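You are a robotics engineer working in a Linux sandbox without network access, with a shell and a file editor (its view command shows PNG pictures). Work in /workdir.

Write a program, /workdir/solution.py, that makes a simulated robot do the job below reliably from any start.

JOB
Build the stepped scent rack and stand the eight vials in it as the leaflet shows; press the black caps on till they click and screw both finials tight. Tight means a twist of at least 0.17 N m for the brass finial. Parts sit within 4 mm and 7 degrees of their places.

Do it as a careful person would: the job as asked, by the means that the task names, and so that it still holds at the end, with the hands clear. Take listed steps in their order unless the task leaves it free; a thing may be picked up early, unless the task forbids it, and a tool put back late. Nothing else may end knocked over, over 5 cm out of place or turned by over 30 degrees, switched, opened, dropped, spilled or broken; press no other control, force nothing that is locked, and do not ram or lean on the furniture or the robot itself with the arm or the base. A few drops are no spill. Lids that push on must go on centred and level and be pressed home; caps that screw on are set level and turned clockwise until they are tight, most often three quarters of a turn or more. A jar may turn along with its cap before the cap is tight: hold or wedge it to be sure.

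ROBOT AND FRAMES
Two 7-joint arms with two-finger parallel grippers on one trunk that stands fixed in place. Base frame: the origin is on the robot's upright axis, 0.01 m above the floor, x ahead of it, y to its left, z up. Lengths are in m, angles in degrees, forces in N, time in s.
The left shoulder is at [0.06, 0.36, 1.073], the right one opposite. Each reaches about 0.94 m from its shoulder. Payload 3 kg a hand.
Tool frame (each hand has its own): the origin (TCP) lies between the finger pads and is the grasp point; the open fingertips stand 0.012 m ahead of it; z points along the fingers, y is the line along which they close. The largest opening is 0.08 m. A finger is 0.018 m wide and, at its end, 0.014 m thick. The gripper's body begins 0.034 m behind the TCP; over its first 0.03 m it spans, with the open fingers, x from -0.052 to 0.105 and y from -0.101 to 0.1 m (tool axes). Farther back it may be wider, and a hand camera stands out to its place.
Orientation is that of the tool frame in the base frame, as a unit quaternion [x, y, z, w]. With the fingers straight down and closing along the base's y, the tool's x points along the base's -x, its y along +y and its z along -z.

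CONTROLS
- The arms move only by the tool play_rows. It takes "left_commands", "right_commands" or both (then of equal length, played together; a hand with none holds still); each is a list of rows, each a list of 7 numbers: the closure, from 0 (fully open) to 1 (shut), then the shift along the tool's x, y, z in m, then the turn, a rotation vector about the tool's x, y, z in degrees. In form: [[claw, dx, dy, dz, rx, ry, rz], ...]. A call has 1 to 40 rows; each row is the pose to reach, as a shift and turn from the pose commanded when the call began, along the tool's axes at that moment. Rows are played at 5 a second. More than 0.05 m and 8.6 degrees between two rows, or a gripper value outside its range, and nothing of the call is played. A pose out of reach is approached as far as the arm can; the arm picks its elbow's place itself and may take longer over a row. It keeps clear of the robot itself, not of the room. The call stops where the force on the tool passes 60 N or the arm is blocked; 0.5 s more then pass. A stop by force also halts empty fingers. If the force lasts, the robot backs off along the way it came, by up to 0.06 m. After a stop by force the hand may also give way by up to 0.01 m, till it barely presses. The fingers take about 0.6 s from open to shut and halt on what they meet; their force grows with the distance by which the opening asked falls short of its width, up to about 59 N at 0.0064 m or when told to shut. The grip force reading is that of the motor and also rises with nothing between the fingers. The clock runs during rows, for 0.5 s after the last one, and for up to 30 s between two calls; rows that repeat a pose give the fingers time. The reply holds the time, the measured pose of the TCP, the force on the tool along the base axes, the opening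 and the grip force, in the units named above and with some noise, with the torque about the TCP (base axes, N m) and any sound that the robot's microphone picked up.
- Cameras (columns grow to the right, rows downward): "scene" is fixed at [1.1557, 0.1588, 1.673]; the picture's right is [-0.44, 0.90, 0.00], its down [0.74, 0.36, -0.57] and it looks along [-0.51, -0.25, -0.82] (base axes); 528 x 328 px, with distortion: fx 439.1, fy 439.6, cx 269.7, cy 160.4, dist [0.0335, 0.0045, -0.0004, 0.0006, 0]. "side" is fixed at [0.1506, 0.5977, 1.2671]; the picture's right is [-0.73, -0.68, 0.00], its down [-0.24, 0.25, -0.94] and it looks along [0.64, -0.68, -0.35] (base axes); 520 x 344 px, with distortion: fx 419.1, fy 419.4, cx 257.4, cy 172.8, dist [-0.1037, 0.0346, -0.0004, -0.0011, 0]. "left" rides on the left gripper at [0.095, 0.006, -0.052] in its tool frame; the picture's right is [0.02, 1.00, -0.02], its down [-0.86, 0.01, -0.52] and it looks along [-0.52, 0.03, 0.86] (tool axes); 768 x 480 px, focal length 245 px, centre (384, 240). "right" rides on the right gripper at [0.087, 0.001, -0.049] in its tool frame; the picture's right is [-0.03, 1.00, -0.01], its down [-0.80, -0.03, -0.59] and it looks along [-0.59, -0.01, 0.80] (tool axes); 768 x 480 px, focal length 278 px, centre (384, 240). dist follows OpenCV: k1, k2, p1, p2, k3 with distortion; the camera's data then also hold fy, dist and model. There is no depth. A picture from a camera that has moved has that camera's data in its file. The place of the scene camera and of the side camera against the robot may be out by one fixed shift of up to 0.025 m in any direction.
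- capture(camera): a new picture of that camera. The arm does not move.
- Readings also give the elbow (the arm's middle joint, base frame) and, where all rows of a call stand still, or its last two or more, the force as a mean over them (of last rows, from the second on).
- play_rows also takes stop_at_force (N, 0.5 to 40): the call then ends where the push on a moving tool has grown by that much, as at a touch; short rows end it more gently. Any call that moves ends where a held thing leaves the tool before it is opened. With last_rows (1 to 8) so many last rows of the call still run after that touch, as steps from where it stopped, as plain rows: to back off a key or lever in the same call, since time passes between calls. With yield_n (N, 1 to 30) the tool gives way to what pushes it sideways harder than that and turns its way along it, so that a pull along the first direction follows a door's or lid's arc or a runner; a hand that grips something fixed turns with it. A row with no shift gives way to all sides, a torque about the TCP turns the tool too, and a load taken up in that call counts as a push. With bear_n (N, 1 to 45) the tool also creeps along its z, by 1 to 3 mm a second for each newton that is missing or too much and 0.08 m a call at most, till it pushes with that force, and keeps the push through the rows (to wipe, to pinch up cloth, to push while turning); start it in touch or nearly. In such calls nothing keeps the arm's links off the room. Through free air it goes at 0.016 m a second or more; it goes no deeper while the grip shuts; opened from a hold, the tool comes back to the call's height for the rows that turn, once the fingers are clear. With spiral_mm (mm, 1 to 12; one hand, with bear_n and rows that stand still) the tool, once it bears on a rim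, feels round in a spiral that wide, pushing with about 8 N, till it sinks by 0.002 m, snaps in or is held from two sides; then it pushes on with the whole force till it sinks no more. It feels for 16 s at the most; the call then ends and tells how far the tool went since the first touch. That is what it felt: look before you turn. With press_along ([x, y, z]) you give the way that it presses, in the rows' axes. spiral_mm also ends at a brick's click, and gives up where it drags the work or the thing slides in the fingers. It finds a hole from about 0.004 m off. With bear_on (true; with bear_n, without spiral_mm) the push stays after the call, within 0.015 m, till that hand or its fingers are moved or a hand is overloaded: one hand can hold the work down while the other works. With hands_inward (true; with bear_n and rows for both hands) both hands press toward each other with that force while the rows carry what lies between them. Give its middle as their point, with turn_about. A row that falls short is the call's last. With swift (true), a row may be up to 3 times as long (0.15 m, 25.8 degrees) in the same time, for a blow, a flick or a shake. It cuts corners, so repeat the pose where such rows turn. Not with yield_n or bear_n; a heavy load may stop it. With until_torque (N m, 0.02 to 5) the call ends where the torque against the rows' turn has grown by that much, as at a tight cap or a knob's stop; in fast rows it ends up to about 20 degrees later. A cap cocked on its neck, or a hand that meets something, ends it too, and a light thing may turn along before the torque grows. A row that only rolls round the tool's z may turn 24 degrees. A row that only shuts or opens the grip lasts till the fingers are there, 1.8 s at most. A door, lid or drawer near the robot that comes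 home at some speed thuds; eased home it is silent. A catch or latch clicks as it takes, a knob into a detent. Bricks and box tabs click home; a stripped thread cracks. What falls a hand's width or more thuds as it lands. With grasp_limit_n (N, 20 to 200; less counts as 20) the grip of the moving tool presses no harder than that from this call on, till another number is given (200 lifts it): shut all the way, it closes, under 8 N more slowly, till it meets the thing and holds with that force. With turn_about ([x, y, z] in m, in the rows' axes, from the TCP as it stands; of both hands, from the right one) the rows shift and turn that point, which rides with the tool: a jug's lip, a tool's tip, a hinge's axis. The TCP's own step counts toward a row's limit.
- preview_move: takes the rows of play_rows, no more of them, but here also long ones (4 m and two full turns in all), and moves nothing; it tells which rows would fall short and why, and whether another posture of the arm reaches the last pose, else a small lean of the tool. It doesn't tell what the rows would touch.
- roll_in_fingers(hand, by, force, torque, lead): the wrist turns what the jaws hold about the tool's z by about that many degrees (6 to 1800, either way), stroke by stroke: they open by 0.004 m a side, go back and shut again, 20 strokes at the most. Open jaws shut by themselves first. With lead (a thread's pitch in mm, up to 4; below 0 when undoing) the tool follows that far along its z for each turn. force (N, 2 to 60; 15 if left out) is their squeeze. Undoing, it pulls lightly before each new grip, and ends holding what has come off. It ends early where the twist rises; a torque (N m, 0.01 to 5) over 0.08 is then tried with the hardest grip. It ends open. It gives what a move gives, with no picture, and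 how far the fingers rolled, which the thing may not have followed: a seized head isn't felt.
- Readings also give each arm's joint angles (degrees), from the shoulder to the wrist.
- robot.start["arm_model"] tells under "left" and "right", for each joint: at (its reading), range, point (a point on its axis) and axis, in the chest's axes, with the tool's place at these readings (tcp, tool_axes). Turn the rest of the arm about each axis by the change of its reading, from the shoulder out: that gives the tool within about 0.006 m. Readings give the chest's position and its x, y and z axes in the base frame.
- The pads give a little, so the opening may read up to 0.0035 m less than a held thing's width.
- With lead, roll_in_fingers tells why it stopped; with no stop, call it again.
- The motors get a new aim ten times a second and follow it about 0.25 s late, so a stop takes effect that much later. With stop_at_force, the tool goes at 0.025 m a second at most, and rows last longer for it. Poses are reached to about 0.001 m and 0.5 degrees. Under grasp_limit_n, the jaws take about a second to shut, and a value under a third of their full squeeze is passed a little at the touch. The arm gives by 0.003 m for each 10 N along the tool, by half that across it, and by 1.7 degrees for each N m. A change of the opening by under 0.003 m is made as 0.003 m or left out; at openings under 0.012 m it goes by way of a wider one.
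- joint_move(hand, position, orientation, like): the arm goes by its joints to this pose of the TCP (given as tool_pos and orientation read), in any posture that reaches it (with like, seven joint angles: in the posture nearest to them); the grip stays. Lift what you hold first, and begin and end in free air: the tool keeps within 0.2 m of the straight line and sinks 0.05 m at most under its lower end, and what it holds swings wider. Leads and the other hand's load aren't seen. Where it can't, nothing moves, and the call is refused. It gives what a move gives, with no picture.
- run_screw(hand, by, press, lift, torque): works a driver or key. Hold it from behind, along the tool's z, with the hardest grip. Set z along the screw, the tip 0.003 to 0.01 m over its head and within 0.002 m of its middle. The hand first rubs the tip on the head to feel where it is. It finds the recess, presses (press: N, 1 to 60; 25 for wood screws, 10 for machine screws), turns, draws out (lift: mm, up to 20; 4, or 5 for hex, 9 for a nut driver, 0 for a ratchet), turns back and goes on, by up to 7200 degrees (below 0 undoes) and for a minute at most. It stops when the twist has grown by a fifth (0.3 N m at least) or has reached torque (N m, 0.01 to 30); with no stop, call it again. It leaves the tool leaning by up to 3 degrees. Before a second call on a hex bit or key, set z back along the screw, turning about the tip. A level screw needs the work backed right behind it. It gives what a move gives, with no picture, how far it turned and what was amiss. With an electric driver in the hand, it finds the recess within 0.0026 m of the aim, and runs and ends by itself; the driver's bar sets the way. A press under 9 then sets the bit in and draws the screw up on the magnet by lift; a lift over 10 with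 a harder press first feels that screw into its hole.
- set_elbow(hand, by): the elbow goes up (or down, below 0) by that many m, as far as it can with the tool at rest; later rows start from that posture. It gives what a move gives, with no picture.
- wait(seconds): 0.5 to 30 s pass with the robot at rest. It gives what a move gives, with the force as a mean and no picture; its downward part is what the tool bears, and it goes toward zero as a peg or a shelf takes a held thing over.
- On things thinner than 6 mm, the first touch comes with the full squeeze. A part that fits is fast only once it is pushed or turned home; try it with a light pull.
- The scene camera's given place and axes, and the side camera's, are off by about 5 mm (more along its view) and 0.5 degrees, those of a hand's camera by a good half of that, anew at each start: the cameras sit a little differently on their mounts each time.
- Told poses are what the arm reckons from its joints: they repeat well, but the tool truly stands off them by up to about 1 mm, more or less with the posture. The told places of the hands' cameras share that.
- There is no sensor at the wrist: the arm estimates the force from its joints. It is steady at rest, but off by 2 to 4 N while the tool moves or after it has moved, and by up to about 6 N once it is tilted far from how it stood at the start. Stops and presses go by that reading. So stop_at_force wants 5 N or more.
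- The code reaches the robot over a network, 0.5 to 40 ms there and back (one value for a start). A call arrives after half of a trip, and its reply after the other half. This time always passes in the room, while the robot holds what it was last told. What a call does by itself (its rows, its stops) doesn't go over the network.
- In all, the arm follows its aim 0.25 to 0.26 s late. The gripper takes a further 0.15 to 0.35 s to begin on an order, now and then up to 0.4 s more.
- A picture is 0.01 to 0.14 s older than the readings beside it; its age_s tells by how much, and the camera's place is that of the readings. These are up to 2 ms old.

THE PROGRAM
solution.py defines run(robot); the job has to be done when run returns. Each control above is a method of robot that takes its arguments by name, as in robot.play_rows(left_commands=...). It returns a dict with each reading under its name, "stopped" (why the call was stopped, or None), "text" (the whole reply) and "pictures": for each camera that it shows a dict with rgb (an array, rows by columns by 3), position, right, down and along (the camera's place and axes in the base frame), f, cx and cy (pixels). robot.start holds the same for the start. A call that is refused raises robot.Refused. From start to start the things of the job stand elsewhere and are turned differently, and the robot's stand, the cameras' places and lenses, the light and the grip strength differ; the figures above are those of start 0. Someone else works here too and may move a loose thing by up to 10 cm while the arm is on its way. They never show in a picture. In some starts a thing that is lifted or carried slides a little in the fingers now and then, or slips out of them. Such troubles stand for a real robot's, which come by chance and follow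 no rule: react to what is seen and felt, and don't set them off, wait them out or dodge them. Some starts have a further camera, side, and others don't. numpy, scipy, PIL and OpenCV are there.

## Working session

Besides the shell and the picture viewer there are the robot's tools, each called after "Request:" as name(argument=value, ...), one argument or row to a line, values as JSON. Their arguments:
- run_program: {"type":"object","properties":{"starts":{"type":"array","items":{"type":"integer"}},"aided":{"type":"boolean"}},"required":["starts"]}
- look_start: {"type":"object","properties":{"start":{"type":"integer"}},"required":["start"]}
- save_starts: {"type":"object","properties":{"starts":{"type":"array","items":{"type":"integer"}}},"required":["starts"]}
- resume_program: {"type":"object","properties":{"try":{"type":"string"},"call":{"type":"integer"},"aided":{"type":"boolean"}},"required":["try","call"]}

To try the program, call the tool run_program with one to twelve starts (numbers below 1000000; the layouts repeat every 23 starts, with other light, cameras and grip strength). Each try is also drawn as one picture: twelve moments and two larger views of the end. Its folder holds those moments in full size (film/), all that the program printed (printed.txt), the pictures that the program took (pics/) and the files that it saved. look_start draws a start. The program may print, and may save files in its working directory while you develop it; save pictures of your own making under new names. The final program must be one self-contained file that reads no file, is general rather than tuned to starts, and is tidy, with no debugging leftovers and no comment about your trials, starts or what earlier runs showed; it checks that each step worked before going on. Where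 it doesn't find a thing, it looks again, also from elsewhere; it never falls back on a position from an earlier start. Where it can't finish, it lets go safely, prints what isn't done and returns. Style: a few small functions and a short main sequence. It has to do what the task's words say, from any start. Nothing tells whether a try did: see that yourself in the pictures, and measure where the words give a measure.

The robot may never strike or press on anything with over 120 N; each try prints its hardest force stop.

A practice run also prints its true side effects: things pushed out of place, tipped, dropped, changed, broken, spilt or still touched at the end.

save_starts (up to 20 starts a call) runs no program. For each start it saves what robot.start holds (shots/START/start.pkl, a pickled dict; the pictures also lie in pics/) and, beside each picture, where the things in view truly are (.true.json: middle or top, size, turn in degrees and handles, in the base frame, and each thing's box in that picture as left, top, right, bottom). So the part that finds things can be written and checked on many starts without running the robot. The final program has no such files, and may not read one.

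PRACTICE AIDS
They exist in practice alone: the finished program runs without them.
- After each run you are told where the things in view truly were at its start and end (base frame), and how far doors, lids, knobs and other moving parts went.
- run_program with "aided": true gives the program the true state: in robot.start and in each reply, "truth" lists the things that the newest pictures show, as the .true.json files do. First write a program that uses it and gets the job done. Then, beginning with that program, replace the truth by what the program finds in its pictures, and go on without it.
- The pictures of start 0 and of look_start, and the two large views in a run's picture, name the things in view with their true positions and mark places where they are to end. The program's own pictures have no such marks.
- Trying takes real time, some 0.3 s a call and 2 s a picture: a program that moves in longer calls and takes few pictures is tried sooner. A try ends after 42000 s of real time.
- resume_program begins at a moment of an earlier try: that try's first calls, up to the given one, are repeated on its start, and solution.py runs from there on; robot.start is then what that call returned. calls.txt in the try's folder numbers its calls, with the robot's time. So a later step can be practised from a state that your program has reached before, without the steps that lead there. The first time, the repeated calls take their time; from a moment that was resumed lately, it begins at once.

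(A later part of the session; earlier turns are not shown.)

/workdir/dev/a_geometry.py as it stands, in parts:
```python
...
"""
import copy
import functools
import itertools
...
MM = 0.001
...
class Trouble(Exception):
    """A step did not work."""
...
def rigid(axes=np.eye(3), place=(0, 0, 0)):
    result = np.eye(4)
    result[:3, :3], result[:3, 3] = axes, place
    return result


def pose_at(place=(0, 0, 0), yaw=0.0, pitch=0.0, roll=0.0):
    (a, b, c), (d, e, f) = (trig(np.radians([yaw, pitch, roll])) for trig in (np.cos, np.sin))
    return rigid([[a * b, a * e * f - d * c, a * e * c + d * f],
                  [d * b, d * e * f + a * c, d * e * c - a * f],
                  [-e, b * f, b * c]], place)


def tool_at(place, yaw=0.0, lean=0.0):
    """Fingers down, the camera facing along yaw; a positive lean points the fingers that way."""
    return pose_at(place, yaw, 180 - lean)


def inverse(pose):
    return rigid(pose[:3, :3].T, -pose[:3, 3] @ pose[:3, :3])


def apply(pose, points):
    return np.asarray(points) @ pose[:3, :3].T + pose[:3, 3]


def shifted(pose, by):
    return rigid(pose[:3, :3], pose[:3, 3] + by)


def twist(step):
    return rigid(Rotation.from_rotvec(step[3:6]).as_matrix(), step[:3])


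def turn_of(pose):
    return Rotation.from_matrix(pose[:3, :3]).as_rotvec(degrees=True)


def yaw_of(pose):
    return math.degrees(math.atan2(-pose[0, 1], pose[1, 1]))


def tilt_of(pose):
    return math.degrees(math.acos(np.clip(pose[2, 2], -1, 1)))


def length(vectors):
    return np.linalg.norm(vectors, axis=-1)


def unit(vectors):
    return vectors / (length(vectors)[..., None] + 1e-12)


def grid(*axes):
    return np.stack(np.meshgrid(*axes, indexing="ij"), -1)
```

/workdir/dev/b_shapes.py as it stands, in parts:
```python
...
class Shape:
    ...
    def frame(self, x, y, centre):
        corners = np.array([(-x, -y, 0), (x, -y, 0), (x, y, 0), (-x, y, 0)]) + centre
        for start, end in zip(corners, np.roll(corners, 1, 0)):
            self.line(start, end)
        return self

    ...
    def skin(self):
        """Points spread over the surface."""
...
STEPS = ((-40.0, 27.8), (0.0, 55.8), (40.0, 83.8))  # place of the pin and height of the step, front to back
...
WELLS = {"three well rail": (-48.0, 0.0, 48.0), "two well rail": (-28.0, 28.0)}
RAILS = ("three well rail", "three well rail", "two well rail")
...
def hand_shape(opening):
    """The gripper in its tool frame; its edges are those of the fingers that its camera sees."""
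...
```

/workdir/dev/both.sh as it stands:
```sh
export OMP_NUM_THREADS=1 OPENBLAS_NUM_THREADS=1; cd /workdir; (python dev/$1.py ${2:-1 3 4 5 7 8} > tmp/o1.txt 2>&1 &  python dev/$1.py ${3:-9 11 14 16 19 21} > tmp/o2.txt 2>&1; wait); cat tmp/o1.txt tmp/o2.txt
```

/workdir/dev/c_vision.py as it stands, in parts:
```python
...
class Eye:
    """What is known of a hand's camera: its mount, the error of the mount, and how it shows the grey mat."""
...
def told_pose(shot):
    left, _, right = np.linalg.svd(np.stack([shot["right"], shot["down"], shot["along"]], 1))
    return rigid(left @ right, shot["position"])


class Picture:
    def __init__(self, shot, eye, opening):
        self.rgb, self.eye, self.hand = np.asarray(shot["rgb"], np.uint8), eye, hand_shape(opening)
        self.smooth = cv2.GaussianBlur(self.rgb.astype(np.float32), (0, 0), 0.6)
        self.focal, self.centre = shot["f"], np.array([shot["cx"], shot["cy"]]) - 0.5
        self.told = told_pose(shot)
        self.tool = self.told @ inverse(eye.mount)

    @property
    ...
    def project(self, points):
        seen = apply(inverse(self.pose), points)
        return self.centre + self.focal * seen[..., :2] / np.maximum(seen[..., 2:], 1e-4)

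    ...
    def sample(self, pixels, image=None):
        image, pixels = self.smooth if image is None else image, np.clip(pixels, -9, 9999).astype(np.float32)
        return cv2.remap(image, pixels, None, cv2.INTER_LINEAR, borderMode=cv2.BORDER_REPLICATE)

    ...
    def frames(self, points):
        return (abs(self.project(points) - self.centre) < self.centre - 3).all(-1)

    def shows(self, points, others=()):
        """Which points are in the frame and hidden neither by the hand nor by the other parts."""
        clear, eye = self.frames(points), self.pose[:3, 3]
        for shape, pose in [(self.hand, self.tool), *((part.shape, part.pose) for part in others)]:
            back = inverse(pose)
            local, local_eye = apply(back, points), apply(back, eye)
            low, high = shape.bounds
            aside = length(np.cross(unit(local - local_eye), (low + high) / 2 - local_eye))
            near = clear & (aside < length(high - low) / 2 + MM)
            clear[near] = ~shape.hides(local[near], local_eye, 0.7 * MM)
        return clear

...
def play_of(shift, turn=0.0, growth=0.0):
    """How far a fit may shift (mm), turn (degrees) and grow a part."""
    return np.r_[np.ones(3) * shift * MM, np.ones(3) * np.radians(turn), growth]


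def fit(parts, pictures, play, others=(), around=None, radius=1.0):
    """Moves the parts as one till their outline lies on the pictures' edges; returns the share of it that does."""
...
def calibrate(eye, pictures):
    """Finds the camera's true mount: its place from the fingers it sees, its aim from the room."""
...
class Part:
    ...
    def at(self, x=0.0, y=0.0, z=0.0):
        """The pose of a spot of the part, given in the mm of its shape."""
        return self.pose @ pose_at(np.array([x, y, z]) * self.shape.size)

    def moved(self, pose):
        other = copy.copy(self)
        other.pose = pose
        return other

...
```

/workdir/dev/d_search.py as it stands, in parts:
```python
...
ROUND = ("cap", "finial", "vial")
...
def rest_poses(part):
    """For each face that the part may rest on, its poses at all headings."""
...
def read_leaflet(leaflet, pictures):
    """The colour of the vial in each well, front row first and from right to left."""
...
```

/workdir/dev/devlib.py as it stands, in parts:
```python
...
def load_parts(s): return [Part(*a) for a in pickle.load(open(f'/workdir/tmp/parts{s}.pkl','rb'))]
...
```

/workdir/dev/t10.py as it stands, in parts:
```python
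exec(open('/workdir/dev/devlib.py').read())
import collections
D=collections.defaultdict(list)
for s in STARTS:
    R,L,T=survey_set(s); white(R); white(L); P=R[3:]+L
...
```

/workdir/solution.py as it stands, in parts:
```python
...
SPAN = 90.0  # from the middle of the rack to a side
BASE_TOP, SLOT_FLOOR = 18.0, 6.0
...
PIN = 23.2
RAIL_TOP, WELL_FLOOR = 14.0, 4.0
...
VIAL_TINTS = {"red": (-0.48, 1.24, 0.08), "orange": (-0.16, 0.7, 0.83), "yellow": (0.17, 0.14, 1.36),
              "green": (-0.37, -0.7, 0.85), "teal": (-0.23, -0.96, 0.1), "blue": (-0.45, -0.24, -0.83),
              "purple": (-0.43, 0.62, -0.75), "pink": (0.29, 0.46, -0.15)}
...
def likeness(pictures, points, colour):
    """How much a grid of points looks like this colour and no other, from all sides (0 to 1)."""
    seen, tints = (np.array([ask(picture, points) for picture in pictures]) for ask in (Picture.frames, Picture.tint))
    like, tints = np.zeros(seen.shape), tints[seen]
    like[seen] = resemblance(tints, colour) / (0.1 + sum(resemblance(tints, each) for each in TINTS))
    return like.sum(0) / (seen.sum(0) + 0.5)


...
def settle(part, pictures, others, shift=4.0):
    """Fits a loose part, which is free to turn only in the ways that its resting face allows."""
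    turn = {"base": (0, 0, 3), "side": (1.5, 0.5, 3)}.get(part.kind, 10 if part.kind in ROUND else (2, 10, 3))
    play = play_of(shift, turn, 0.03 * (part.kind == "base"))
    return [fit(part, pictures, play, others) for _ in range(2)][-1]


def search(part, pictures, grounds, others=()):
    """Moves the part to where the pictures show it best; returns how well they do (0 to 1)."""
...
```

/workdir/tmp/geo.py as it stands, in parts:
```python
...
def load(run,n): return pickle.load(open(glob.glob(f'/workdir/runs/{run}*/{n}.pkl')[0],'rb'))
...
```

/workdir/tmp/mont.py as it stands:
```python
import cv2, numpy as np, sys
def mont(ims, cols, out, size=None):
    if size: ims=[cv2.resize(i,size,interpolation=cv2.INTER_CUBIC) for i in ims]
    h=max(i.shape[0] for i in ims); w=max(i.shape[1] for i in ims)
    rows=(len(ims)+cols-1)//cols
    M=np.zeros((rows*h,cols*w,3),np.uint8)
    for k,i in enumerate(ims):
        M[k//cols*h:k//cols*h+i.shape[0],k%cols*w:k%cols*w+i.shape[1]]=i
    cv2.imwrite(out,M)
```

```bash
cd /workdir && cat > dev/e_arm.py <<'E'
# ---------------------------------------------------------------- arms

OPEN = 0.08
TOUCH = 6.0  # N


class Arm:
    def __init__(self, robot, name):
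        self.robot, self.name, self.sign = robot, name, 1 if name == "left" else -1
        self.shoulder = np.add(robot.start["chest position"], (0.06, 0.36 * self.sign, 0))
        self.home = tool_at(self.shoulder + (0.39, 0.12 * self.sign, 0.07))
        self.read(robot.start)
        self.aim, self.width = self.pose, min(self.opening, OPEN)
        self.eye = Eye(inverse(self.pose) @ told_pose(self.shot()))

    def read(self, reply):
        place, turn, self.opening = (reply[f"{self.name}_{key}"] for key in ("tool_pos", "orientation", "opening"))
        self.pose = rigid(Rotation.from_quat(turn).as_matrix(), place)
        return reply

    def shot(self):
        return self.robot.capture(camera=self.name)["pictures"][self.name]

    def picture(self):
        return Picture(self.shot(), self.eye, round(self.opening, 4))

    def posture(self, pose):
        """How much reach is left at a tool pose, and the angle of the last joint from the middle of its range."""
        x, y, z = apply(inverse(pose), self.shoulder) + 0.207 * Z
        return 0.713 - math.hypot(z, math.hypot(x, y) - 0.088), wrapped(math.degrees(math.atan2(y, x)) + 45 * self.sign)

    def within_reach(self, pose):
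        while self.posture(pose)[0] < 0:
            pose = shifted(pose, 2 * MM * unit((self.shoulder - pose[:3, 3]) * (1, 1, 0)))
        return pose

    def way(self, stations, step=0.04):
        """Tool poses along straight lines through the stations, rolling the way round that the wrist allows."""
        for start, end in zip((self.aim, *stations), stations):
            roll = self.posture(start)[1] - self.posture(end)[1]
            *_, z, w = Rotation.from_matrix((inverse(start) @ end)[:3, :3]).as_quat()
            roll += wrapped(2 * math.degrees(math.atan2(z, w)) - roll)
            rest = inverse(start) @ end @ pose_at(yaw=-roll)
            count = 1 + int(max(length(rest[:3, 3]) / step, length(turn_of(rest) + roll * Z) / 8))
            for share in np.arange(1, count + 1) / count:
                yield start @ twist(share * np.r_[rest[:3, 3], np.radians(turn_of(rest))]) @ pose_at(yaw=share * roll)

    def play(self, poses, **how):
        """Plays tool poses as rows, keeping track of the pose that the arm is told to hold."""
        steps = [inverse(self.aim) @ pose for pose in poses]
        rows = [np.r_[1 - self.width / OPEN, step[:3, 3], turn_of(step)].tolist() for step in steps]
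        reply = self.read(self.robot.play_rows(**{f"{self.name}_commands": rows}, **how))
        self.aim, along = poses[-1], unit(poses[-1][:3, 3] - self.aim[:3, 3])
        if reply["stopped"]:
            self.aim = shifted(self.aim, along * (along @ (self.pose - self.aim)[:3, 3]))
        error = inverse(self.aim) @ self.pose
        trust = 1.0 if length(error[:3, 3]) > 3 * MM or length(turn_of(error)) > 2 else 0.0 if how else 0.2
        self.aim = self.aim @ twist(trust * np.r_[error[:3, 3], np.radians(turn_of(error))])
        return reply

    def move(self, *stations):
        poses = [*self.way(stations), stations[-1], stations[-1]]
        for first in range(0, len(poses), 21):
            if self.play(poses[first:first + 21])["stopped"]:
                raise Trouble("the arm was stopped on its way")

    def feel(self, pose, force=TOUCH, step=2 * MM):
        """Goes slowly toward the pose, till the tool pushes with that force."""
        return self.play([*self.way([pose], max(step, length((pose - self.aim)[:3, 3]) / 39))], stop_at_force=force)

    def grip(self, width, force=200):
        self.width = width
        self.play([self.aim], grasp_limit_n=force)


E
cat > dev/f_plan.py <<'E'
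# ---------------------------------------------------------------- planning

HOVER = 0.055  # the hand looks from this far above its work
Grasp = collections.namedtuple("Grasp", "pose width opening cost")
Plan = collections.namedtuple("Plan", "cost arm grasp pick place relay", defaults=[None] * 5)


class Bench:
    """The hands, the parts as last seen, and the fixed things round them."""

    def __init__(self, arms, base):
        self.arms, self.base, self.rack, self.loose = arms, base, [base], []
        self.mat = Part("mat", "grey", base.pose, base.shape.scale)
        self.leaflet = Part("leaflet", "white", base.pose @ pose_at((0.104, -0.166, 0.036), 0, -60), 0.475)

    @property
    def parts(self):
        return self.rack + self.loose

    def ground(self, cell=3 * MM):
        """A grid of points on the mat and on the table round it."""
        points = apply(self.mat.pose, grid(np.arange(-0.2, 0.17, cell), np.arange(-0.47, 0.47, cell), [0])[:, :, 0])
        return points - Z * np.clip(self.mat.gaps(points), 0, 1)[..., None]

    def gaps(self, points, but=None):
        """The least distance from the points to each thing."""
        return np.array([thing.gaps(points).min() for thing in (self.mat, self.leaflet, *self.parts) if thing is not but])

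    def crowding(self, part, pose, grasp):
        """The cost of how near the hand comes to other things when it holds the part at that pose."""
        hand = hand_shape(grasp.opening).skin
        points = apply(pose @ grasp.pose, hand)
        fingers, body = (self.gaps(points[which], part) for which in (hand[:, 2] > -0.03, hand[:, 2] <= -0.03))
        fingers[0] += 1.5 * MM
        return (np.maximum(1 - fingers / (4 * MM), 0) ** 4).sum() * 12 + (np.maximum(1 - body / (9 * MM), 0) ** 4).sum() * 40


def holds_of(part):
    """Where the fingertips may go on a part (mm): spot, heading, width held, room to spare, most lean and cost."""
    if part.kind in WELLS:
        wells = WELLS[part.kind]
        return [((0, (a + b) / 2, 6), yaw, b - a - 25.2, 25.2 - 14 / part.shape.scale, 25, 0)
                for a, b in zip(wells, wells[1:]) for yaw in (0,)]
    if part.kind == "side":
        faces = [((x, 0, 67), yaw, 10, room, 40, abs(x - 30) / 15 + 5 / room)
                 for x in (30, 54) for yaw in (0, 180) for room in (10, 3.5)]
        return faces + [((28.7, 0, 66), yaw, 62.6, 10, 32, 5) for yaw in (90, 270)]
    levels = {"cap": [(2.5, 16, 0)], "finial": [(3.5, 24.8, 0)], "vial": [(21, 23.8, 0), (41, 12, 1.5)]}[part.kind]
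    return [((0, 0, z), 0, width, room, 90, cost + 5 / room) for z, width, cost in levels for room in (10, 5)]


def grasps_of(part):
    for spot, yaw, width, room, most, cost in holds_of(part):
        for lean in {sign * angle for angle in (0, 6, 12, 18, 25, 32, 40, 48, 60, 90) for sign in (-1, 1) if angle <= most}:
            tips = max(5 * math.cos(math.radians(lean)) + 6 * abs(math.sin(math.radians(lean))), 9 * abs(lean) / 60 * (abs(lean) < 70))
            pose = tool_at(np.multiply(spot, part.shape.size) + tips * MM * Z, yaw, lean) @ pose_at(-7 * MM * Z)
            grasp = Grasp(pose, width * part.shape.size, round((width + room) * part.shape.size, 4), cost)
            hand = hand_shape(grasp.opening).skin
            if part.gaps(apply(part.pose @ pose, hand[hand[:, 2] < -0.0335]))[abs(hand[hand[:, 2] < -0.0335, 0]) > 0.011].min() > MM:
                yield grasp


def turns_of(part):
    """The turns that leave a part as it is."""
    return [pose_at(yaw=yaw) for yaw in range(0, 360, 15 if part.kind in ROUND else 180 if part.kind in WELLS else 360)]


def strain(arm, tool):
    """The cost of a tool pose for an arm."""
    spare, wrist = arm.posture(tool)
    spare = min(spare, arm.posture(shifted(tool, 0.03 * Z))[0])
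    if spare < 0 or abs(wrist) > 156:
        return math.inf
    return ((180 - tilt_of(tool)) / 18) ** 2 + (wrist / 130) ** 4 + (yaw_of(tool) / 180) ** 2 + math.exp(-spare / 0.01)


def best_turn(bench, arm, part, pose, grasp, bound=40.0):
    """The cheapest of the equal ways to hold the part at a pose: its cost and the turn."""
    best = (math.inf, None)
    for cost, turn in sorted(((strain(arm, pose @ turn @ grasp.pose), turn) for turn in turns_of(part)), key=lambda t: t[0]):
        if cost < min(bound, best[0]):
            best = min(best, (cost + bench.crowding(part, pose @ turn, grasp), turn), key=lambda t: t[0])
    return best


def carries(bench, part, start, goals, weight):
    """For each goal, the cheapest way to take the part there in one grasp."""
    plans = [Plan(math.inf)] * len(goals)
    for grasp in sorted(grasps_of(part), key=lambda grasp: grasp.cost - tilt_of(grasp.pose) / 18):
        for arm in bench.arms:
            first, pick = best_turn(bench, arm, part, start, grasp, min(40, max(plan.cost for plan in plans)))
            for index, goal in enumerate(goals):
                bound = (min(60, plans[index].cost) - first - grasp.cost) / weight
                second, place = best_turn(bench, arm, part, goal, grasp, bound) if bound > 0 else (math.inf, None)
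                if second < bound:
                    plans[index] = Plan(first + grasp.cost + weight * second, arm, grasp, pick, goal @ place)
    return plans


def free_spots(bench, part):
    """Some poses on the mat at which the part could be set down, well apart from everything else."""
    spots = []
    for turned in [np.eye(4)] + rest_poses(part)[-1][::5] * (tilt_of(part.pose) > 60):
        for y in (-300, -200, -100, 0, 100, 200, 300):
            poses = [bench.mat.at(x, y + dy, 3) @ turned for x in range(-125, 60, 25) for dy in (-33, 0, 33)]
            rooms = [bench.gaps(apply(pose, part.shape.skin[::3]), part) for pose in poses]
            rooms = [min(gaps[1:]) * (gaps[0] > 2 * MM) - 0.01 * pose[0, 3] for gaps, pose in zip(rooms, poses)]
            spots += [shifted(poses[np.argmax(rooms)], -3 * MM * Z)] * (max(rooms) > 4 * MM)
    return spots


def plan_carry(bench, part, goal, direct=True):
    """The best way to the goal, or to a spot from which the goal is better reached."""
    best = carries(bench, part, part.pose, [goal], 2)[0] if direct else Plan(math.inf)
    if best.cost > 10:
        spots = free_spots(bench, part)
        for plan, spot in sorted(zip(carries(bench, part, part.pose, spots, 1), spots), key=lambda each: each[0].cost):
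            if plan.cost + 6 < best.cost:
                rest = 30 if tilt_of(spot) > 60 else carries(bench, part, spot, [goal], 2)[0].cost * direct
                best = min(best, plan._replace(cost=plan.cost + 6 + rest, relay=True), key=lambda each: each.cost)
    if best.arm is None:
        raise Trouble("no hand can get at it")
    return best


E
python - <<'E'
p='/workdir/dev/a_geometry.py'; s=open(p).read()
s=s.replace("import copy\n","import collections\nimport copy\n")
s=s.replace('''def length(''','''def wrapped(angle):
    return (angle + 180) % 360 - 180


def length(''')
open(p,'w').write(s)
E
cat > dev/t17.py <<'E'
exec(open('/workdir/dev/devlib.py').read())
class Rb:
    def __init__(s,k): s.start=pickle.load(open(f'/workdir/shots/{k}/start.pkl','rb'))
    def capture(s,camera): return s.start
def desc(pl,part):
    a=part.pose@pl.pick@pl.grasp.pose; b=pl.place@pl.grasp.pose
    return '%s%s %.0f[w%.0f %.0f/%.0f>%.0f/%.0f]'%(pl.arm.name[0].upper(),'*' if pl.relay else '',pl.cost,pl.grasp.opening*1000,yaw_of(a),180-tilt_of(a),yaw_of(b),180-tilt_of(b))
for s in map(int,sys.argv[1:]):
    P=load_parts(s)[:-1]; rb=Rb(s); B=Bench([Arm(rb,'right'),Arm(rb,'left')],P[0]); B.loose=P[1:]; b=B.base
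    for p in B.loose:
        if tilt_of(p.pose)<6: p.pose=pose_at(p.pose[:3,3],yaw_of(p.pose))
    goals=[('side',b.at(0,y,6)) for y in (-90,90)]+[(RAILS[i],b.at(STEPS[i][0],0,6+STEPS[i][1])) for i in (0,1)]+[('cap',b.at(STEPS[i][0],y,20+STEPS[i][1])) for i in (0,1) for y in (-90,90)]+[(RAILS[2],b.at(40,0,89.8))]+[('finial',b.at(40,y,103.8)) for y in (-90,90)]+[('vial',b.at(STEPS[i][0],y,10+STEPS[i][1])) for i in (2,1,0) for y in WELLS[RAILS[i]]]
    out=''; t=time.time(); last=None
    for kind,G in goals:
        part=[p for p in B.loose if p.kind==kind][0]
        if kind!=last: out+=' '+kind[:3]+':'; last=kind
        for k in range(4):
            try: pl=plan_carry(B,part,G)
            except Trouble: out+=' FAIL'; break
            if pl.cost>5: out+=' '+desc(pl,part)
            else: out+=' '+pl.arm.name[0]
            part.pose=pl.place
            if not pl.relay: break
        part.pose=G; B.loose.remove(part); B.rack.append(part)
    print(s,out,'%.0fs'%(time.time()-t),flush=True)
E
python - <<'E'
exec(open('/workdir/dev/devlib.py').read())
st=pickle.load(open('/workdir/shots/0/start.pkl','rb'))
class Rb:
    start=st
    def capture(s,camera): return st
for n in ('right','left'):
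    A=Arm(Rb(),n); print(n,[round(A.posture(tool_at(A.shoulder+(.6,0,-.1),y))[1]) for y in (-119,0,45,119,209)])
E
bash dev/both.sh t17 "3 5" "9 11"
```

```text
right [-164, -45, 0, 74, 164]
left [-74, 45, 90, 164, -106]
3  sid: r l thr: r r cap: r r r r two: r fin: r r via: R 6[w22 45/18>16/18] l r r l r l l 26s
Traceback (most recent call last):
  File "/workdir/dev/t17.py", line 18, in <module>
    try: pl=plan_carry(B,part,G)
            ~~~~~~~~~~^^^^^^^^^^
  File "/workdir/dev/f_plan.py", line 116, in plan_carry
    spots = free_spots(bench, part)
  File "/workdir/dev/f_plan.py", line 108, in free_spots
    spots += [shifted(poses[np.argmax(rooms)], -3 * MM * Z)] * (max(rooms) > 4 * MM)
             ~~~~~~~~~~~~~~~~~~~~~~~~~~~~~~~~~~~~~~~~~~~~~~~~^~~~~~~~~~~~~~~~~~~~~~~
TypeError: can't multiply sequence by non-int of type 'numpy.bool'
Traceback (most recent call last):
  File "/workdir/dev/t17.py", line 18, in <module>
    try: pl=plan_carry(B,part,G)
            ~~~~~~~~~~^^^^^^^^^^
  File "/workdir/dev/f_plan.py", line 116, in plan_carry
    spots = free_spots(bench, part)
  File "/workdir/dev/f_plan.py", line 108, in free_spots
    spots += [shifted(poses[np.argmax(rooms)], -3 * MM * Z)] * (max(rooms) > 4 * MM)
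             ~~~~~~~~~~~~~~~~~~~~~~~~~~~~~~~~~~~~~~~~~~~~~~~~^~~~~~~~~~~~~~~~~~~~~~~
TypeError: can't multiply sequence by non-int of type 'numpy.bool'
```

```bash
cd /workdir && python - <<'E'
p='/workdir/dev/f_plan.py'; s=open(p).read()
s=s.replace('''            spots += [shifted(poses[np.argmax(rooms)], -3 * MM * Z)] * (max(rooms) > 4 * MM)
''','''            if max(rooms) > 4 * MM:
                spots.append(shifted(poses[np.argmax(rooms)], -3 * MM * Z))
''')
open(p,'w').write(s)
E
bash dev/both.sh t17 "1 4 5 7 21" "9 11 14 16"
```

```text
1  sid: r r thr: r r cap: R 10[w26 0/18>10/18] r r r two: r fin: r r via: r r r r r r r r 29s
4  sid: r R* 10[w19 -174/0>6/0] r thr: r r cap: r r r r two: r fin: r r via: r r R 5[w21 30/18>21/18] L* 9[w32 -15/0>-24/0] r r r r l 39s
5  sid: FAIL L* 16[w19 -173/0>7/0] L 7[w19 7/25>7/25] thr: r R 7[w31 10/25>7/25] cap: r l R 7[w24 15/18>22/18] l two: FAIL fin: R 11[w32 30/32>22/32] R* 14[w32 15/0>22/0] L 7[w32 -23/25>-23/25] via: L* 18[w31 -0/0>-23/0] R 12[w31 37/32>22/32] L 11[w31 -15/32>-23/32] L* 12[w31 -15/0>-23/0] R 6[w27 37/18>22/18] R 8[w27 30/25>7/25] L 6[w27 -15/18>-8/18] L 9[w20 -15/25>-23/25] l l 139s
7  sid: r L 5[w19 -176/12>2/12] thr: r r cap: r r r R 47[w20 120/25>152/25] two: r fin: r r via: R 5[w21 30/18>17/18] r r r r L 7[w21 -15/18>-28/18] l l 41s
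21  sid: r L 7[w19 -175/18>5/18] thr: r r cap: r r r r two: r fin: r r via: r L* 9[w32 -15/0>-25/0] r R 8[w28 60/25>20/25] r l r r l 33s
9  sid: R 8[w70 -90/0>90/0] r thr: r r cap: r r r r two: r fin: r R 23[w33 -2/62>90/40] via: FAIL r r r r r r r 96s
11  sid: R 8[w72 -87/6>93/6] r thr: r r cap: r r r r two: r fin: r r via: L* 8[w34 -15/6>-27/6] r r R 9[w22 30/25>18/25] r L* 10[w34 -15/12>-27/12] r r r r 45s
14  sid: r r thr: r r cap: r r r r two: r fin: r R 6[w28 47/13>15/25] via: r r r r r r r r 30s
16  sid: L* 13[w20 0/0>-175/0] r L 8[w20 -86/18>-175/18] thr: r r cap: r l r R 8[w25 60/25>35/25] two: FAIL fin: R 5[w34 60/18>20/18] L 7[w34 -30/25>-25/25] via: R 8[w33 75/25>20/25] L 12[w21 -30/32>-25/32] L* 10[w33 -120/0>-25/0] r L 7[w33 -15/25>-10/25] l r l l 59s
```

```bash
cd /workdir
cat > dev/g_job.py <<'E'
# ---------------------------------------------------------------- looking

KIT = [*((kind, "maple") for kind in RAILS), *[("side", "oak")] * 2, *(("vial", colour) for colour in VIAL_TINTS),
       *[("cap", "black")] * 4, *[("finial", "brass")] * 2]
VIEWS = {"right": [((-0.10, -0.27, 0.20), 0, -10), ((-0.05, -0.17, 0.20), -70, -15), ((0.01, -0.15, 0.15), 0, 22),
                   ((-0.12, -0.06, 0.19), 0, -15), ((-0.10, 0.02, 0.20), 75, -5)],
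         "left": [((-0.11, 0.17, 0.20), 0, -12), ((-0.07, 0.19, 0.21), 70, -15), ((-0.11, 0.31, 0.19), 0, -10),
                  ((-0.05, 0.30, 0.20), -85, -10), ((-0.04, 0.20, 0.21), -160, -20)]}
SURE = 0.6  # share of an outline that lies on edges when a part is well seen


def find_base(arms):
    base, pictures = Part("base", "walnut", np.eye(4), 0.96), []
    grounds = [grid(np.arange(0.4, 1.1, 0.008), np.arange(-0.7, 0.7, 0.008), [z])[:, :, 0] for z in np.arange(0.75, 0.92, 0.02)]
    for arm in arms:
        arm.move(arm.home)
    for arm in arms:
        for x, y, z, yaw, lean in ((0.62, 0.38, 1.15, -10, -5), (0.70, 0.2, 1.17, 0, -15), (0.66, 0.02, 1.15, 10, -5)):
            arm.move(tool_at((x, y * arm.sign, z), yaw * arm.sign, lean))
            pictures.append(arm.picture())
        arm.eye.grey = np.log(12 + np.percentile([p.rgb[::8, ::8] for p in pictures[-3:]], 97, (0, 1, 2))) - 0.82
        if search(base, pictures, grounds) > 0.68:
            return base
        arm.move(arm.home)
    raise Trouble("the base is not seen")


def overview(bench, swerve=0.0):
    """Pictures of the whole mat from both hands, which also calibrate their cameras."""
    felt, pictures = apply(bench.mat.pose, grid(np.linspace(-0.13, -0.08, 8), np.linspace(-0.16, 0.32, 40), [0])[:, :, 0]), []
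    for arm in bench.arms:
        own = []
        for place, yaw, lean in VIEWS[arm.name]:
            travel(bench, arm, arm.within_reach(bench.mat.pose @ tool_at(place + swerve * 2 * MM * X, yaw + swerve, lean)))
            own.append(arm.picture())
        calibrate(arm.eye, own)
        arm.eye.grey = np.log(12 + np.median(np.concatenate([p.sample(p.project(felt))[p.frames(felt)] for p in own]), 0))
        pictures += own
    return pictures


def take_stock(bench):
    """Finds all loose parts; returns the colours that the leaflet asks for."""
    pictures = overview(bench)
    settle(bench.base, pictures, ())
    for kind, colour in KIT:
        part = Part(kind, colour, np.eye(4), bench.base.shape.scale)
        support = search(part, pictures, [bench.ground() + 7 * MM * Z * (kind in WELLS)], bench.parts)
        note("found", part, support)
        bench.loose.append(part)
    return read_leaflet(bench.leaflet, pictures[2:3])


def travel(bench, arm, pose, load=None):
    """Takes the hand to a pose by the lowest clear way, once the other hand is out of it."""
    for other in bench.arms:
        if other is not arm and length((other.aim - other.home)[:3, 3]) > 0.02:
            other.move(other.within_reach(shifted(other.aim, Z * max(0, bench.mat.pose[2, 3] + 0.22 - other.aim[2, 3]))), other.home)
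    body = bulk(arm, load)
    room = min(0.02, *(bench.gaps(apply(end, body), load).min() - 2 * MM for end in (arm.aim, pose)))
    lowest = max(arm.aim[2, 3], pose[2, 3])
    for height in (None, *np.arange(lowest, lowest + 0.21, 0.03)):
        stations = [arm.within_reach(shifted(end, Z * (height - end[2, 3]))) for end in (arm.aim, pose) if height] + [pose]
        if all(bench.gaps(apply(each, body), load).min() > room for each in arm.way(stations, 0.02)):
            break
    arm.move(*stations)


def bulk(arm, load):
    """Points on the hand and on what it holds, in the tool frame."""
    return np.concatenate([hand_shape(round(arm.opening, 3)).skin[::2]] + ([apply(load.held, load.shape.skin)] if load else []))


def look(bench, arm, pose, load=None, height=HOVER):
    """Two pictures from above a tool pose, one from each side."""
    pictures, body = [], bulk(arm, load)
    views = [shifted(pose, height * Z + aside * pose[:3, 1]) for aside in (-0.035, 0.035)]
    for view in sorted(views, key=lambda view: length((view - arm.aim)[:3, 3])):
        while bench.gaps(apply(arm.within_reach(view), body), load).min() < 0.01:
            view = shifted(view, 0.01 * Z)
        travel(bench, arm, arm.within_reach(view), load)
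        pictures.append(arm.picture())
    return pictures


def find_again(bench, part, pictures):
    """Places a part anew from close pictures; where they miss it, it is sought on the whole bench."""
    trial, others = part.moved(part.pose), [other for other in bench.parts if other is not part]
    support = settle(trial, pictures, others)
    note("settled", trial, support, part)
    if support > SURE + 0.1 and likeness(pictures, apply(trial.pose, trial.shape.skin)[None], part.colour).mean() > 0.1:
        part.pose = trial.pose
        return
    for swerve in (None, 12, -12):
        pictures = pictures if swerve is None else overview(bench, swerve)
        support = search(trial, pictures, [bench.ground() + 7 * MM * Z * (part.kind in WELLS)], others)
        note("sought", trial, support, part)
        if support > SURE:
            part.pose = trial.pose
            return
    raise Trouble("it is not seen")


# ---------------------------------------------------------------- handling

class Seat:
    """Where a part goes: down by a depth from one or two mouths, each a spot on a part of the rack."""

    def __init__(self, depth, *mouths):
        self.mouths, self.depth = mouths, depth * mouths[0][0].shape.size

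    def pose(self, bench, pictures=(), load=None):
        mouths, everything = [], bench.parts
        if pictures:
            support = fit(bench.rack, pictures, play_of((2, 2, 0.7), (0, 0, 1)), everything)
            note("rack", bench.base, support)
        for part, spot in self.mouths:
            local, others = part.moved(part.pose), [other for other in everything if other is not part]
            if pictures:
                support = fit([local], pictures, play_of((1, 1, 0.3)), others, part.at(*spot)[:3, 3], 0.075 if part is bench.base else 0.022)
                note("mouth", local, support, part)
            mouths.append(local.at(*spot)[:3, 3])
        x, y, _ = mouths[-1] - mouths[0]
        return pose_at(np.mean(mouths, 0) - self.depth * Z, math.degrees(math.atan2(-x, y)) if y else yaw_of(bench.base.pose))


HOPS = [np.zeros(3)] + [pose_at(yaw=yaw)[:3, 0] * radius * MM for radius, yaws in (
    (1.1, (0, 180, 90, 270, 45, 225, 135, 315)), (2.2, range(0, 1800, 150))) for yaw in yaws]


def lower(arm, pose, slack, hops=HOPS):
    """Lowers the tool to a pose by touch; where it is caught early, it hops aside and tries again."""
    for index, hop in enumerate(hops):
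        if index:
            arm.move(shifted(arm.aim, 2 * MM * Z), shifted(pose, hop + Z * (arm.aim[2, 3] - pose[2, 3] + 2 * MM)))
        reply = arm.feel(shifted(pose, hop), step=3 * MM)
        note("lower", index, (arm.pose - pose)[:3, 3] / MM, reply)
        if arm.pose[2, 3] - pose[2, 3] < slack:
            return
    raise Trouble("it does not go down to its place")


def approach(bench, part, goal):
    """Plans a carry and brings the hand over the part, till a close look bears the plan out."""
    for _ in range(5):
        plan, before = plan_carry(bench, part, goal), part.pose
        note("plan", plan, part)
        plan.arm.width = OPEN
        find_again(bench, part, look(bench, plan.arm, part.pose @ plan.pick @ plan.grasp.pose))
        change = inverse(before) @ part.pose
        if length(change[:3, 3]) < 5 * MM and length(turn_of(change)) < 8:
            return plan
    raise Trouble("it does not stay in one place")


def pick(bench, part, plan):
    arm, grasp, pose = plan.arm, plan.grasp, part.pose @ plan.pick
    tool = pose @ grasp.pose
    arm.width = grasp.opening
    travel(bench, arm, shifted(tool, 0.035 * Z))
    lower(arm, tool, 2.5 * MM, HOPS[:5])
    arm.grip(0, 30 if part.kind == "vial" else 200)
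    x, _, z = (inverse(arm.pose) @ tool)[:3, 3]
    part.held = pose_at((x, 0, z)) @ inverse(grasp.pose)
    note("grip", round(arm.opening / MM, 1), round(grasp.width / MM, 1))
    check_grip(arm, grasp)
    arm.move(arm.within_reach(shifted(arm.aim, 0.03 * Z)))


def check_grip(arm, grasp):
    if not -4 * MM < arm.opening - grasp.width < 1.5 * MM:
        raise Trouble("the fingers do not hold it")


def look_with_load(bench, part, plan, height):
    """Pictures of where the part is to go, which also show how it lies in the fingers."""
    pictures = look(bench, plan.arm, plan.place @ plan.grasp.pose, part, height)
    check_grip(plan.arm, plan.grasp)
    riding, views = part.moved(part.held), [copy.copy(picture) for picture in pictures]
    for view in views:
        view.told, view.tool = view.eye.mount, np.eye(4)
    support = fit([riding], views, play_of((0.5, 0.7, 0.5), (0.3, 1, 0.3)), around=np.zeros(3))
    note("held", riding, support, part.moved(part.held))
    if support < SURE:
        support = [fit([riding], views, play_of((2, 1, 3), (1, 6, 1)), around=np.zeros(3)) for _ in range(2)][-1]
        note("held again", riding, support, part.moved(part.held))
    part.held = riding.pose
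    for picture in pictures:
        picture.load = part.moved(picture.tool @ part.held)
    return pictures


def carry(bench, part, seat):
    """Takes the part to its seat, or nearer to it; returns whether it is in its seat."""
    goal = seat.pose(bench)
    plan = approach(bench, part, goal)
    arm, depth = plan.arm, 0 if plan.relay else seat.depth
    pick(bench, part, plan)
    pictures = look_with_load(bench, part, plan, depth + 0.03)
    place = plan.place if plan.relay else seat.pose(bench, pictures) @ inverse(goal) @ plan.place
    tool = place @ inverse(part.held)
    travel(bench, arm, shifted(tool, (depth + 0.02) * Z), part)
    arm.move(shifted(tool, (depth + 4 * MM) * Z))
    lower(arm, shifted(tool, -3 * MM * Z), (7 if part.kind not in FASTEN else 9.5) * MM)
    if part.kind in FASTEN and not plan.relay:
        FASTEN[part.kind](arm, part, plan.grasp, tool)
    part.pose = arm.pose @ part.held
    arm.grip(plan.grasp.opening)
    arm.move(arm.within_reach(shifted(arm.aim, 0.035 * Z)))
    if plan.relay:
        return False
    arm.width = OPEN
    pictures = look(bench, arm, tool)
    goal = seat.pose(bench, pictures)
    support = settle(part, pictures, bench.parts)
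    note("placed", part, support, part.moved(goal))
    return True


def press_cap(arm, part, grasp, tool):
    for force in (10, 15, 20, 30, 40):
        reply = arm.feel(shifted(arm.aim, -0.035 * Z), force)
        note("press", force, (arm.pose - tool)[:3, 3] / MM, reply)


def screw_finial(arm, part, grasp, tool):
    stop_here(arm, part, grasp, tool)


FASTEN = {"cap": press_cap, "finial": screw_finial}


def mount(bench, kind, seat, colour=None):
    goal = seat.pose(bench)
    choice = [part for part in bench.loose if part.kind == kind and colour in (None, part.colour)]
    part = min(choice, key=lambda part: carries(bench, part, part.pose, [goal], 2)[0].cost)
    note("==", part.name)
    while not carry(bench, part, seat):
        pass
    bench.loose.remove(part)
    bench.rack.append(part)
    return part


def run(robot):
    arms = [Arm(robot, "right"), Arm(robot, "left")]
    bench = Bench(arms, find_base(arms))
    watch(bench)
    colours = take_stock(bench)
    sides = [mount(bench, "side", Seat(BASE_TOP - SLOT_FLOOR, (bench.base, (0, y, BASE_TOP)))) for y in (-SPAN, SPAN)]
    pins = [[(side, (x, 0, top + PIN)) for side in sides] for x, top in STEPS]
    rails = [mount(bench, RAILS[step], Seat(PIN, *pins[step])) for step in (0, 1)]
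    for pin in pins[0] + pins[1]:
        mount(bench, "cap", Seat(PIN - RAIL_TOP, pin))
    rails.append(mount(bench, RAILS[2], Seat(PIN, *pins[2])))
    for pin in pins[2]:
        mount(bench, "finial", Seat(PIN - RAIL_TOP, pin))
    wells = [(rail, (0, y, RAIL_TOP)) for rail in rails for y in WELLS[rail.kind]]
    for well, colour in sorted(zip(wells, colours), key=lambda each: -rails.index(each[0][0])):
        mount(bench, "vial", Seat(RAIL_TOP - WELL_FLOOR, well), colour)
E
cat > dev/dbg.py <<'E'


# ======== development hooks
import pickle, time
np.set_printoptions(precision=1,suppress=True,linewidth=170)
_S={'n':0,'calls':0}
def watch(b): _S['bench']=b
def extra(rep):
    known=('time:','left_','right_','chest','left j','right j')
    t=' | '.join(l for l in rep['text'].split('\n') if not l.startswith(known))
    import re
    return re.sub(r'stopped in row (\d+) \(\w+ hand\): the force on the tool changed by as much as was asked.*?got','touch',t)[:300]
def note(tag,*a):
    if a and isinstance(a[0],Part):
        p=a[0]; s='%s %.2f'%(p.name,a[1])
        if len(a)>2: s+=' d%s r%s'%((p.middle-a[2].middle)/MM,turn_of(inverse(a[2].pose)@p.pose))
        else: s+=' %s yaw %.1f tilt %.0f'%(p.middle/MM,yaw_of(p.pose),tilt_of(p.pose))
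    elif a and isinstance(a[0],Plan):
        pl,part=a; u=part.pose@pl.pick@pl.grasp.pose; v=pl.place@pl.grasp.pose
        s='%s%s %.0f[w%.0f/%.0f %.0f/%.0f>%.0f/%.0f]'%(pl.arm.name,' RELAY' if pl.relay else '',pl.cost,pl.grasp.width*1000,pl.grasp.opening*1000,yaw_of(u),180-tilt_of(u),yaw_of(v),180-tilt_of(v))
    else: s=' '.join(extra(x) if isinstance(x,dict) else str(x) for x in a)
    print('%d/%d'%(_S['calls'],_S['n']),tag,s,flush=True)
_picture=Arm.picture
def _pic(self):
    p=_picture(self); _S['n']+=1; b=_S.get('bench')
    d=dict(png=cv2.imencode('.png',p.rgb)[1],f=p.focal,centre=p.centre,told=p.told,open=self.opening,arm=self.name,eye=(self.eye.mount,self.eye.error,self.eye.grey),call=_S['calls'])
    if b: d.update(parts=[(q.kind,q.colour,q.pose,q.shape.scale) for q in b.parts],rack=len(b.rack),held=[getattr(q,'held',None) for q in b.parts],mat=b.mat.pose)
    pickle.dump(d,open('p%03d.pkl'%_S['n'],'wb'))
    return p
Arm.picture=_pic
class Done(Exception): pass
def stop_here(arm,part,grasp,tool):
    b=_S['bench']
    pickle.dump(dict(aim=arm.aim,held=part.held,grasp=tuple(grasp),tool=tool,parts=[(q.kind,q.colour,q.pose,q.shape.scale) for q in b.parts]),open('stop.pkl','wb')); raise Done
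class Count:
    def __init__(s,r): s.r=r; s.start=r.start; s.Refused=r.Refused
    def __getattr__(s,n):
        def f(**k):
            _S['calls']+=1
            return getattr(s.r,n)(**k)
        return f
_run=run
def run(robot):
    try: _run(Count(robot))
    except Done: pass
    print('.\n'*1500)
E
python - <<'E'
p='/workdir/dev/c_vision.py'; s=open(p).read()
s=s.replace('''        self.tool = self.told @ inverse(eye.mount)
''','''        self.tool, self.load = self.told @ inverse(eye.mount), None
''')
s=s.replace("*((part.shape, part.pose) for part in others)]:","*((part.shape, part.pose) for part in (*others, self.load) if part)]:")
open(p,'w').write(s)
E
cat > dev/mk.sh <<'E'
cd /workdir; cat dev/[a-z]_*.py dev/dbg.py > solution.py; python -m pyflakes solution.py 2>/dev/null | head; python -c "import ast;ast.parse(open('/workdir/solution.py').read())"
E
sed -i "s/print('.\\\\n'\*1500)/print(' '*3000+'end')/" dev/dbg.py; tail -2 dev/dbg.py; bash dev/mk.sh
```

```text
    except Done: pass
    print(' '*3000+'end')
```

Request:
run_program(
  starts=[19],
  aided=true,
)

```text
start 19: the program crashed; ended at 386 s after 233 calls; force stops 0; side effects: organ board is still touched; picture: runs/011_start19/film.png
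truly, at the start (base frame, m): stepped side middle [0.796, -0.203, 0.887], turned 84.0 degrees; stepped side middle [0.814, -0.14, 0.887], turned 83.0 degrees; three well rail middle [0.799, -0.58, 0.85], turned 74.0 degrees; red essence vial middle [0.681, -0.102, 0.861], turned -66.0 degrees; purple essence vial middle [0.737, -0.089, 0.861], turned -59.0 degrees; teal essence vial middle [0.761, -0.036, 0.861], turned 48.0 degrees; three well rail middle [0.648, -0.595, 0.85], turned 90.0 degrees; yellow essence vial middle [0.819, -0.074, 0.861], turned -78.0 degrees; pink essence vial middle [0.708, -0.143, 0.861], turned -88.0 degrees; blue essence vial middle [0.696, -0.011, 0.861], turned 2.0 degrees; two well rail middle [0.736, -0.575, 0.85], turned -104.0 degrees; orange essence vial middle [0.869, -0.067, 0.861], turned -113.0 degrees; green essence vial middle [0.842, -0.1, 0.861], turned 112.0 degrees; black pin cap middle [0.646, -0.168, 0.836], turned -170.0 degrees; black pin cap middle [0.652, -0.254, 0.844], turned 132.0 degrees; black pin cap middle [0.691, -0.18, 0.844], turned -59.0 degrees
truly, at the end (base frame, m): stepped side middle [0.794, -0.269, 0.892], turned -96.0 degrees; stepped side middle [0.778, -0.436, 0.892], turned -96.0 degrees; three well rail middle [0.786, -0.352, 0.901], turned 84.0 degrees; red essence vial middle [0.681, -0.102, 0.861], turned -66.0 degrees; purple essence vial middle [0.737, -0.089, 0.861], turned -59.0 degrees; teal essence vial middle [0.762, -0.036, 0.861], turned 48.0 degrees; three well rail middle [0.749, -0.349, 0.875], turned 84.0 degrees; yellow essence vial middle [0.82, -0.074, 0.861], turned -78.0 degrees; pink essence vial middle [0.708, -0.143, 0.861], turned -88.0 degrees; blue essence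 vial middle [0.696, -0.011, 0.861], turned 2.0 degrees; two well rail middle [0.737, -0.575, 0.85], turned -104.0 degrees; orange essence vial middle [0.869, -0.067, 0.861], turned -113.0 degrees; green essence vial middle [0.842, -0.1, 0.861], turned 112.0 degrees; black pin cap middle [0.646, -0.168, 0.836], turned -170.0 degrees; black pin cap middle [0.741, -0.432, 0.889], turned 107.0 degrees; black pin cap middle [0.757, -0.265, 0.889], turned -124.0 degrees
47 press 15 [-0.4  0.2  0.4] touch
181/47 press 20 [-0.4  0.1  0.3] touch
182/47 press 30 [ 0.1  0.2 -0.4] touch
183/47 press 40 [ 0.6  0.3 -0.5] touch
189/49 rack walnut base 0.66 [ 787.  -351.8  845.3] yaw -5.6 tilt 0
189/49 mouth oak side 0.00 d[0. 0. 0.] r[0. 0. 0.]
189/49 placed black cap 0.87 d[ 2.4 -0.7  0.2] r[ 0.  0. 15.]
189/49 == black cap
189/49 plan right 3[w15/24 -30/0>-6/0]
193/51 settled black cap 0.91 d[ 0.4  0.8 -0.6] r[ 0.  0. -0.]
195/51 lower 0 [ 0.5 -0.2 -0.3] 
196/51 grip 13.6 14.9
201/53 held black cap 0.92 d[ 0.8  0.  -0.1] r[ 0.   0.9 -0. ]
201/53 rack walnut base 0.61 [ 787.  -351.8  844.5] yaw -5.5 tilt 0
201/53 mouth oak side 0.71 d[ 2.8 -0.9 -0.3] r[0. 0. 0.]
204/53 lower 0 [ 0.2  0.6 13.1] touch
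206/53 lower 1 [ 1.   0.1 13.2] touch
208/53 lower 2 [-1.2  0.2  6.1] touch
209/53 press 10 [-1.2  0.2  3.1] touch
210/53 press 15 [-1.1 -0.2  1.9] heard: snap | touch
211/53 press 20 [-1.  -0.2  1.7] touch
212/53 press 30 [-0.1 -0.1 -0.4] touch
213/53 press 40 [ 0.6 -0.4 -0.3] heard: pop | touch
219/55 rack walnut base 0.68 [ 787.7 -352.1  844.7] yaw -5.3 tilt 0
219/55 mouth oak side 0.00 d[0. 0. 0.] r[0. 0. 0.]
219/55 placed black cap 0.89 d[ 2.6 -1.1 -0.2] r[ 0.   0.  -0.3]
219/55 == black cap
219/55 plan right 2[w15/24 0/6>-5/6]
223/57 settled black cap 0.83 d[ 0.3  1.1 -0.6] r[ 0.  0. -0.]
225/57 lower 0 [ 0.7 -0.3  4.4] touch
227/57 lower 1 [2.3 0.1 4.4] touch
229/57 lower 2 [-0.5 -0.6  4.3] touch
231/57 lower 3 [0.2 0.7 4.1] touch
233/57 lower 4 [ 0.2 -1.1  4.2] touch
Traceback (most recent call last):
  File "solution.py", line 1093, in run
    try: _run(Count(robot))
         ~~~~^^^^^^^^^^^^^^
  File "solution.py", line 1043, in run
    mount(bench, "cap", Seat(PIN - RAIL_TOP, pin))
    ~~~~~^^^^^^^^^^^^^^^^^^^^^^^^^^^^^^^^^^^^^^^^^
  File "solution.py", line 1027, in mount
    while not carry(bench, part, seat):
              ~~~~~^^^^^^^^^^^^^^^^^^^
  File "solution.py", line 987, in carry
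    pick(bench, part, plan)
    ~~~~^^^^^^^^^^^^^^^^^^^
  File "solution.py", line 950, in pick
    lower(arm, tool, 2.5 * MM, HOPS[:5])
    ~~~~~^^^^^^^^^^^^^^^^^^^^^^^^^^^^^^^
  File "solution.py", line 929, in lower
    raise Trouble("it does not go down to its place")
<run_path>.Trouble: it does not go down to its place
```

```bash
cd /workdir; grep -v found runs/011_start19/printed.txt | head -52 | cut -c1-110; grep "found black" runs/011_start19/printed.txt
```

```text
31/13 == oak side
31/13 plan right 2[w9/19 173/1>-6/0]
38/15 settled oak side 0.73 d[-0.1  0.5  0. ] r[-0.4  0.4  0.1]
40/15 lower 0 [ 0.2 -0.2  0.5] 
41/15 grip 8.4 9.3
47/17 held oak side 0.70 d[-0.  -0.  -0.2] r[-0.1 -0.9  0.2]
47/17 rack walnut base 0.80 [ 786.  -352.3  845.4] yaw -5.8 tilt 0
47/17 mouth walnut base 0.79 d[ 0.2 -0.1 -0.4] r[0. 0. 0.]
50/17 lower 0 [-0.2  0.  14.7] touch
52/17 lower 1 [ 1.2  0.3 16. ] touch
54/17 lower 2 [-1.4  0.4  5. ] touch
60/19 rack walnut base 0.83 [ 787.4 -352.3  845.2] yaw -5.7 tilt 0
60/19 mouth walnut base 0.77 d[-0.3  0.   0.5] r[0. 0. 0.]
60/19 placed oak side 0.75 d[-2.8  0.   0.4] r[ 0.1  0.3 -0.3]
60/19 == oak side
60/19 plan right 2[w9/19 174/1>-6/0]
65/21 settled oak side 0.71 d[-0.2  0.4 -0.6] r[0.6 0.4 0.1]
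67/21 lower 0 [ 0.   0.1 -0.2] 
68/21 grip 8.4 9.3
74/23 held oak side 0.76 d[-0.1  0.   0.2] r[ 0.1 -1.   0.2]
74/23 rack walnut base 0.71 [ 787.3 -352.1  845.1] yaw -5.7 tilt 0
74/23 mouth walnut base 0.78 d[-0.6  0.1  0.2] r[0. 0. 0.]
77/23 lower 0 [-0.5  0.8 13.2] touch
79/23 lower 1 [ 1.1 -0.2 15.2] touch
81/23 lower 2 [-1.1  0.1  4. ] touch
87/25 rack walnut base 0.73 [ 787.8 -352.5  845. ] yaw -6.0 tilt 0
87/25 mouth walnut base 0.78 d[-0.5  0.   0.3] r[0. 0. 0.]
87/25 placed oak side 0.74 d[-2.3  0.2  0.6] r[-0.1  0.4  0.1]
87/25 == maple three well rail
87/25 plan right 0[w21/31 -0/1>-6/0]
91/27 settled maple three well rail 0.93 d[ 0.5 -0.1 -1.6] r[-0.1 -0.9  0.1]
93/27 lower 0 [-0.3  0.4 -0.4] 
94/27 grip 20.0 21.2
99/29 held maple three well rail 0.87 d[-0.2  0.  -0.1] r[-0.1  0.3  0.2]
99/29 rack walnut base 0.61 [ 785.  -351.7  844.9] yaw -5.7 tilt 0
99/29 mouth oak side 0.69 d[ 2.3  0.1 -0. ] r[0. 0. 0.]
99/29 mouth oak side 0.64 d[ 2.8 -0.9  0. ] r[0. 0. 0.]
102/29 lower 0 [ 0.3 -0.4  3.4] touch
108/31 rack walnut base 0.58 [ 784.9 -351.8  845.2] yaw -5.7 tilt 0
108/31 mouth oak side 0.72 d[ 2.4 -0.3  0. ] r[-0.  0.  0.]
108/31 mouth oak side 0.65 d[ 2.9 -0.8 -0.1] r[0. 0. 0.]
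108/31 placed maple three well rail 0.95 d[-0.5  0.1  0.2] r[-0.1 -0.2 -0.2]
108/31 == maple three well rail
108/31 plan right 0[w21/31 -15/0>-6/0]
112/33 settled maple three well rail 0.90 d[ 0.8 -0.3 -1.2] r[-0.5 -0.1 -0.3]
114/33 lower 0 [ 0.1  0.4 -0.4] 
115/33 grip 20.0 21.2
120/35 held maple three well rail 0.84 d[0.2 0.  0.2] r[-0.1 -0.  -0.1]
120/35 rack walnut base 0.69 [ 784.7 -352.   845.3] yaw -5.8 tilt 0
120/35 mouth oak side 0.73 d[1.8 0.3 0.1] r[0. 0. 0.]
120/35 mouth oak side 0.69 d[ 2.8 -0.7 -0. ] r[-0.  0.  0.]
123/35 lower 0 [ 0.3 -0.1  3.3] touch
31/13 found black cap 0.85 [ 652.3 -254.8  845.2] yaw -0.0 tilt 0
31/13 found black cap 0.84 [ 691.8 -181.5  844.9] yaw 0.0 tilt 0
31/13 found black cap 0.83 [ 708.1 -234.4  845.2] yaw 0.0 tilt 0
31/13 found black cap 0.79 [ 646.9 -169.   837.2] yaw 0.0 tilt 0
```

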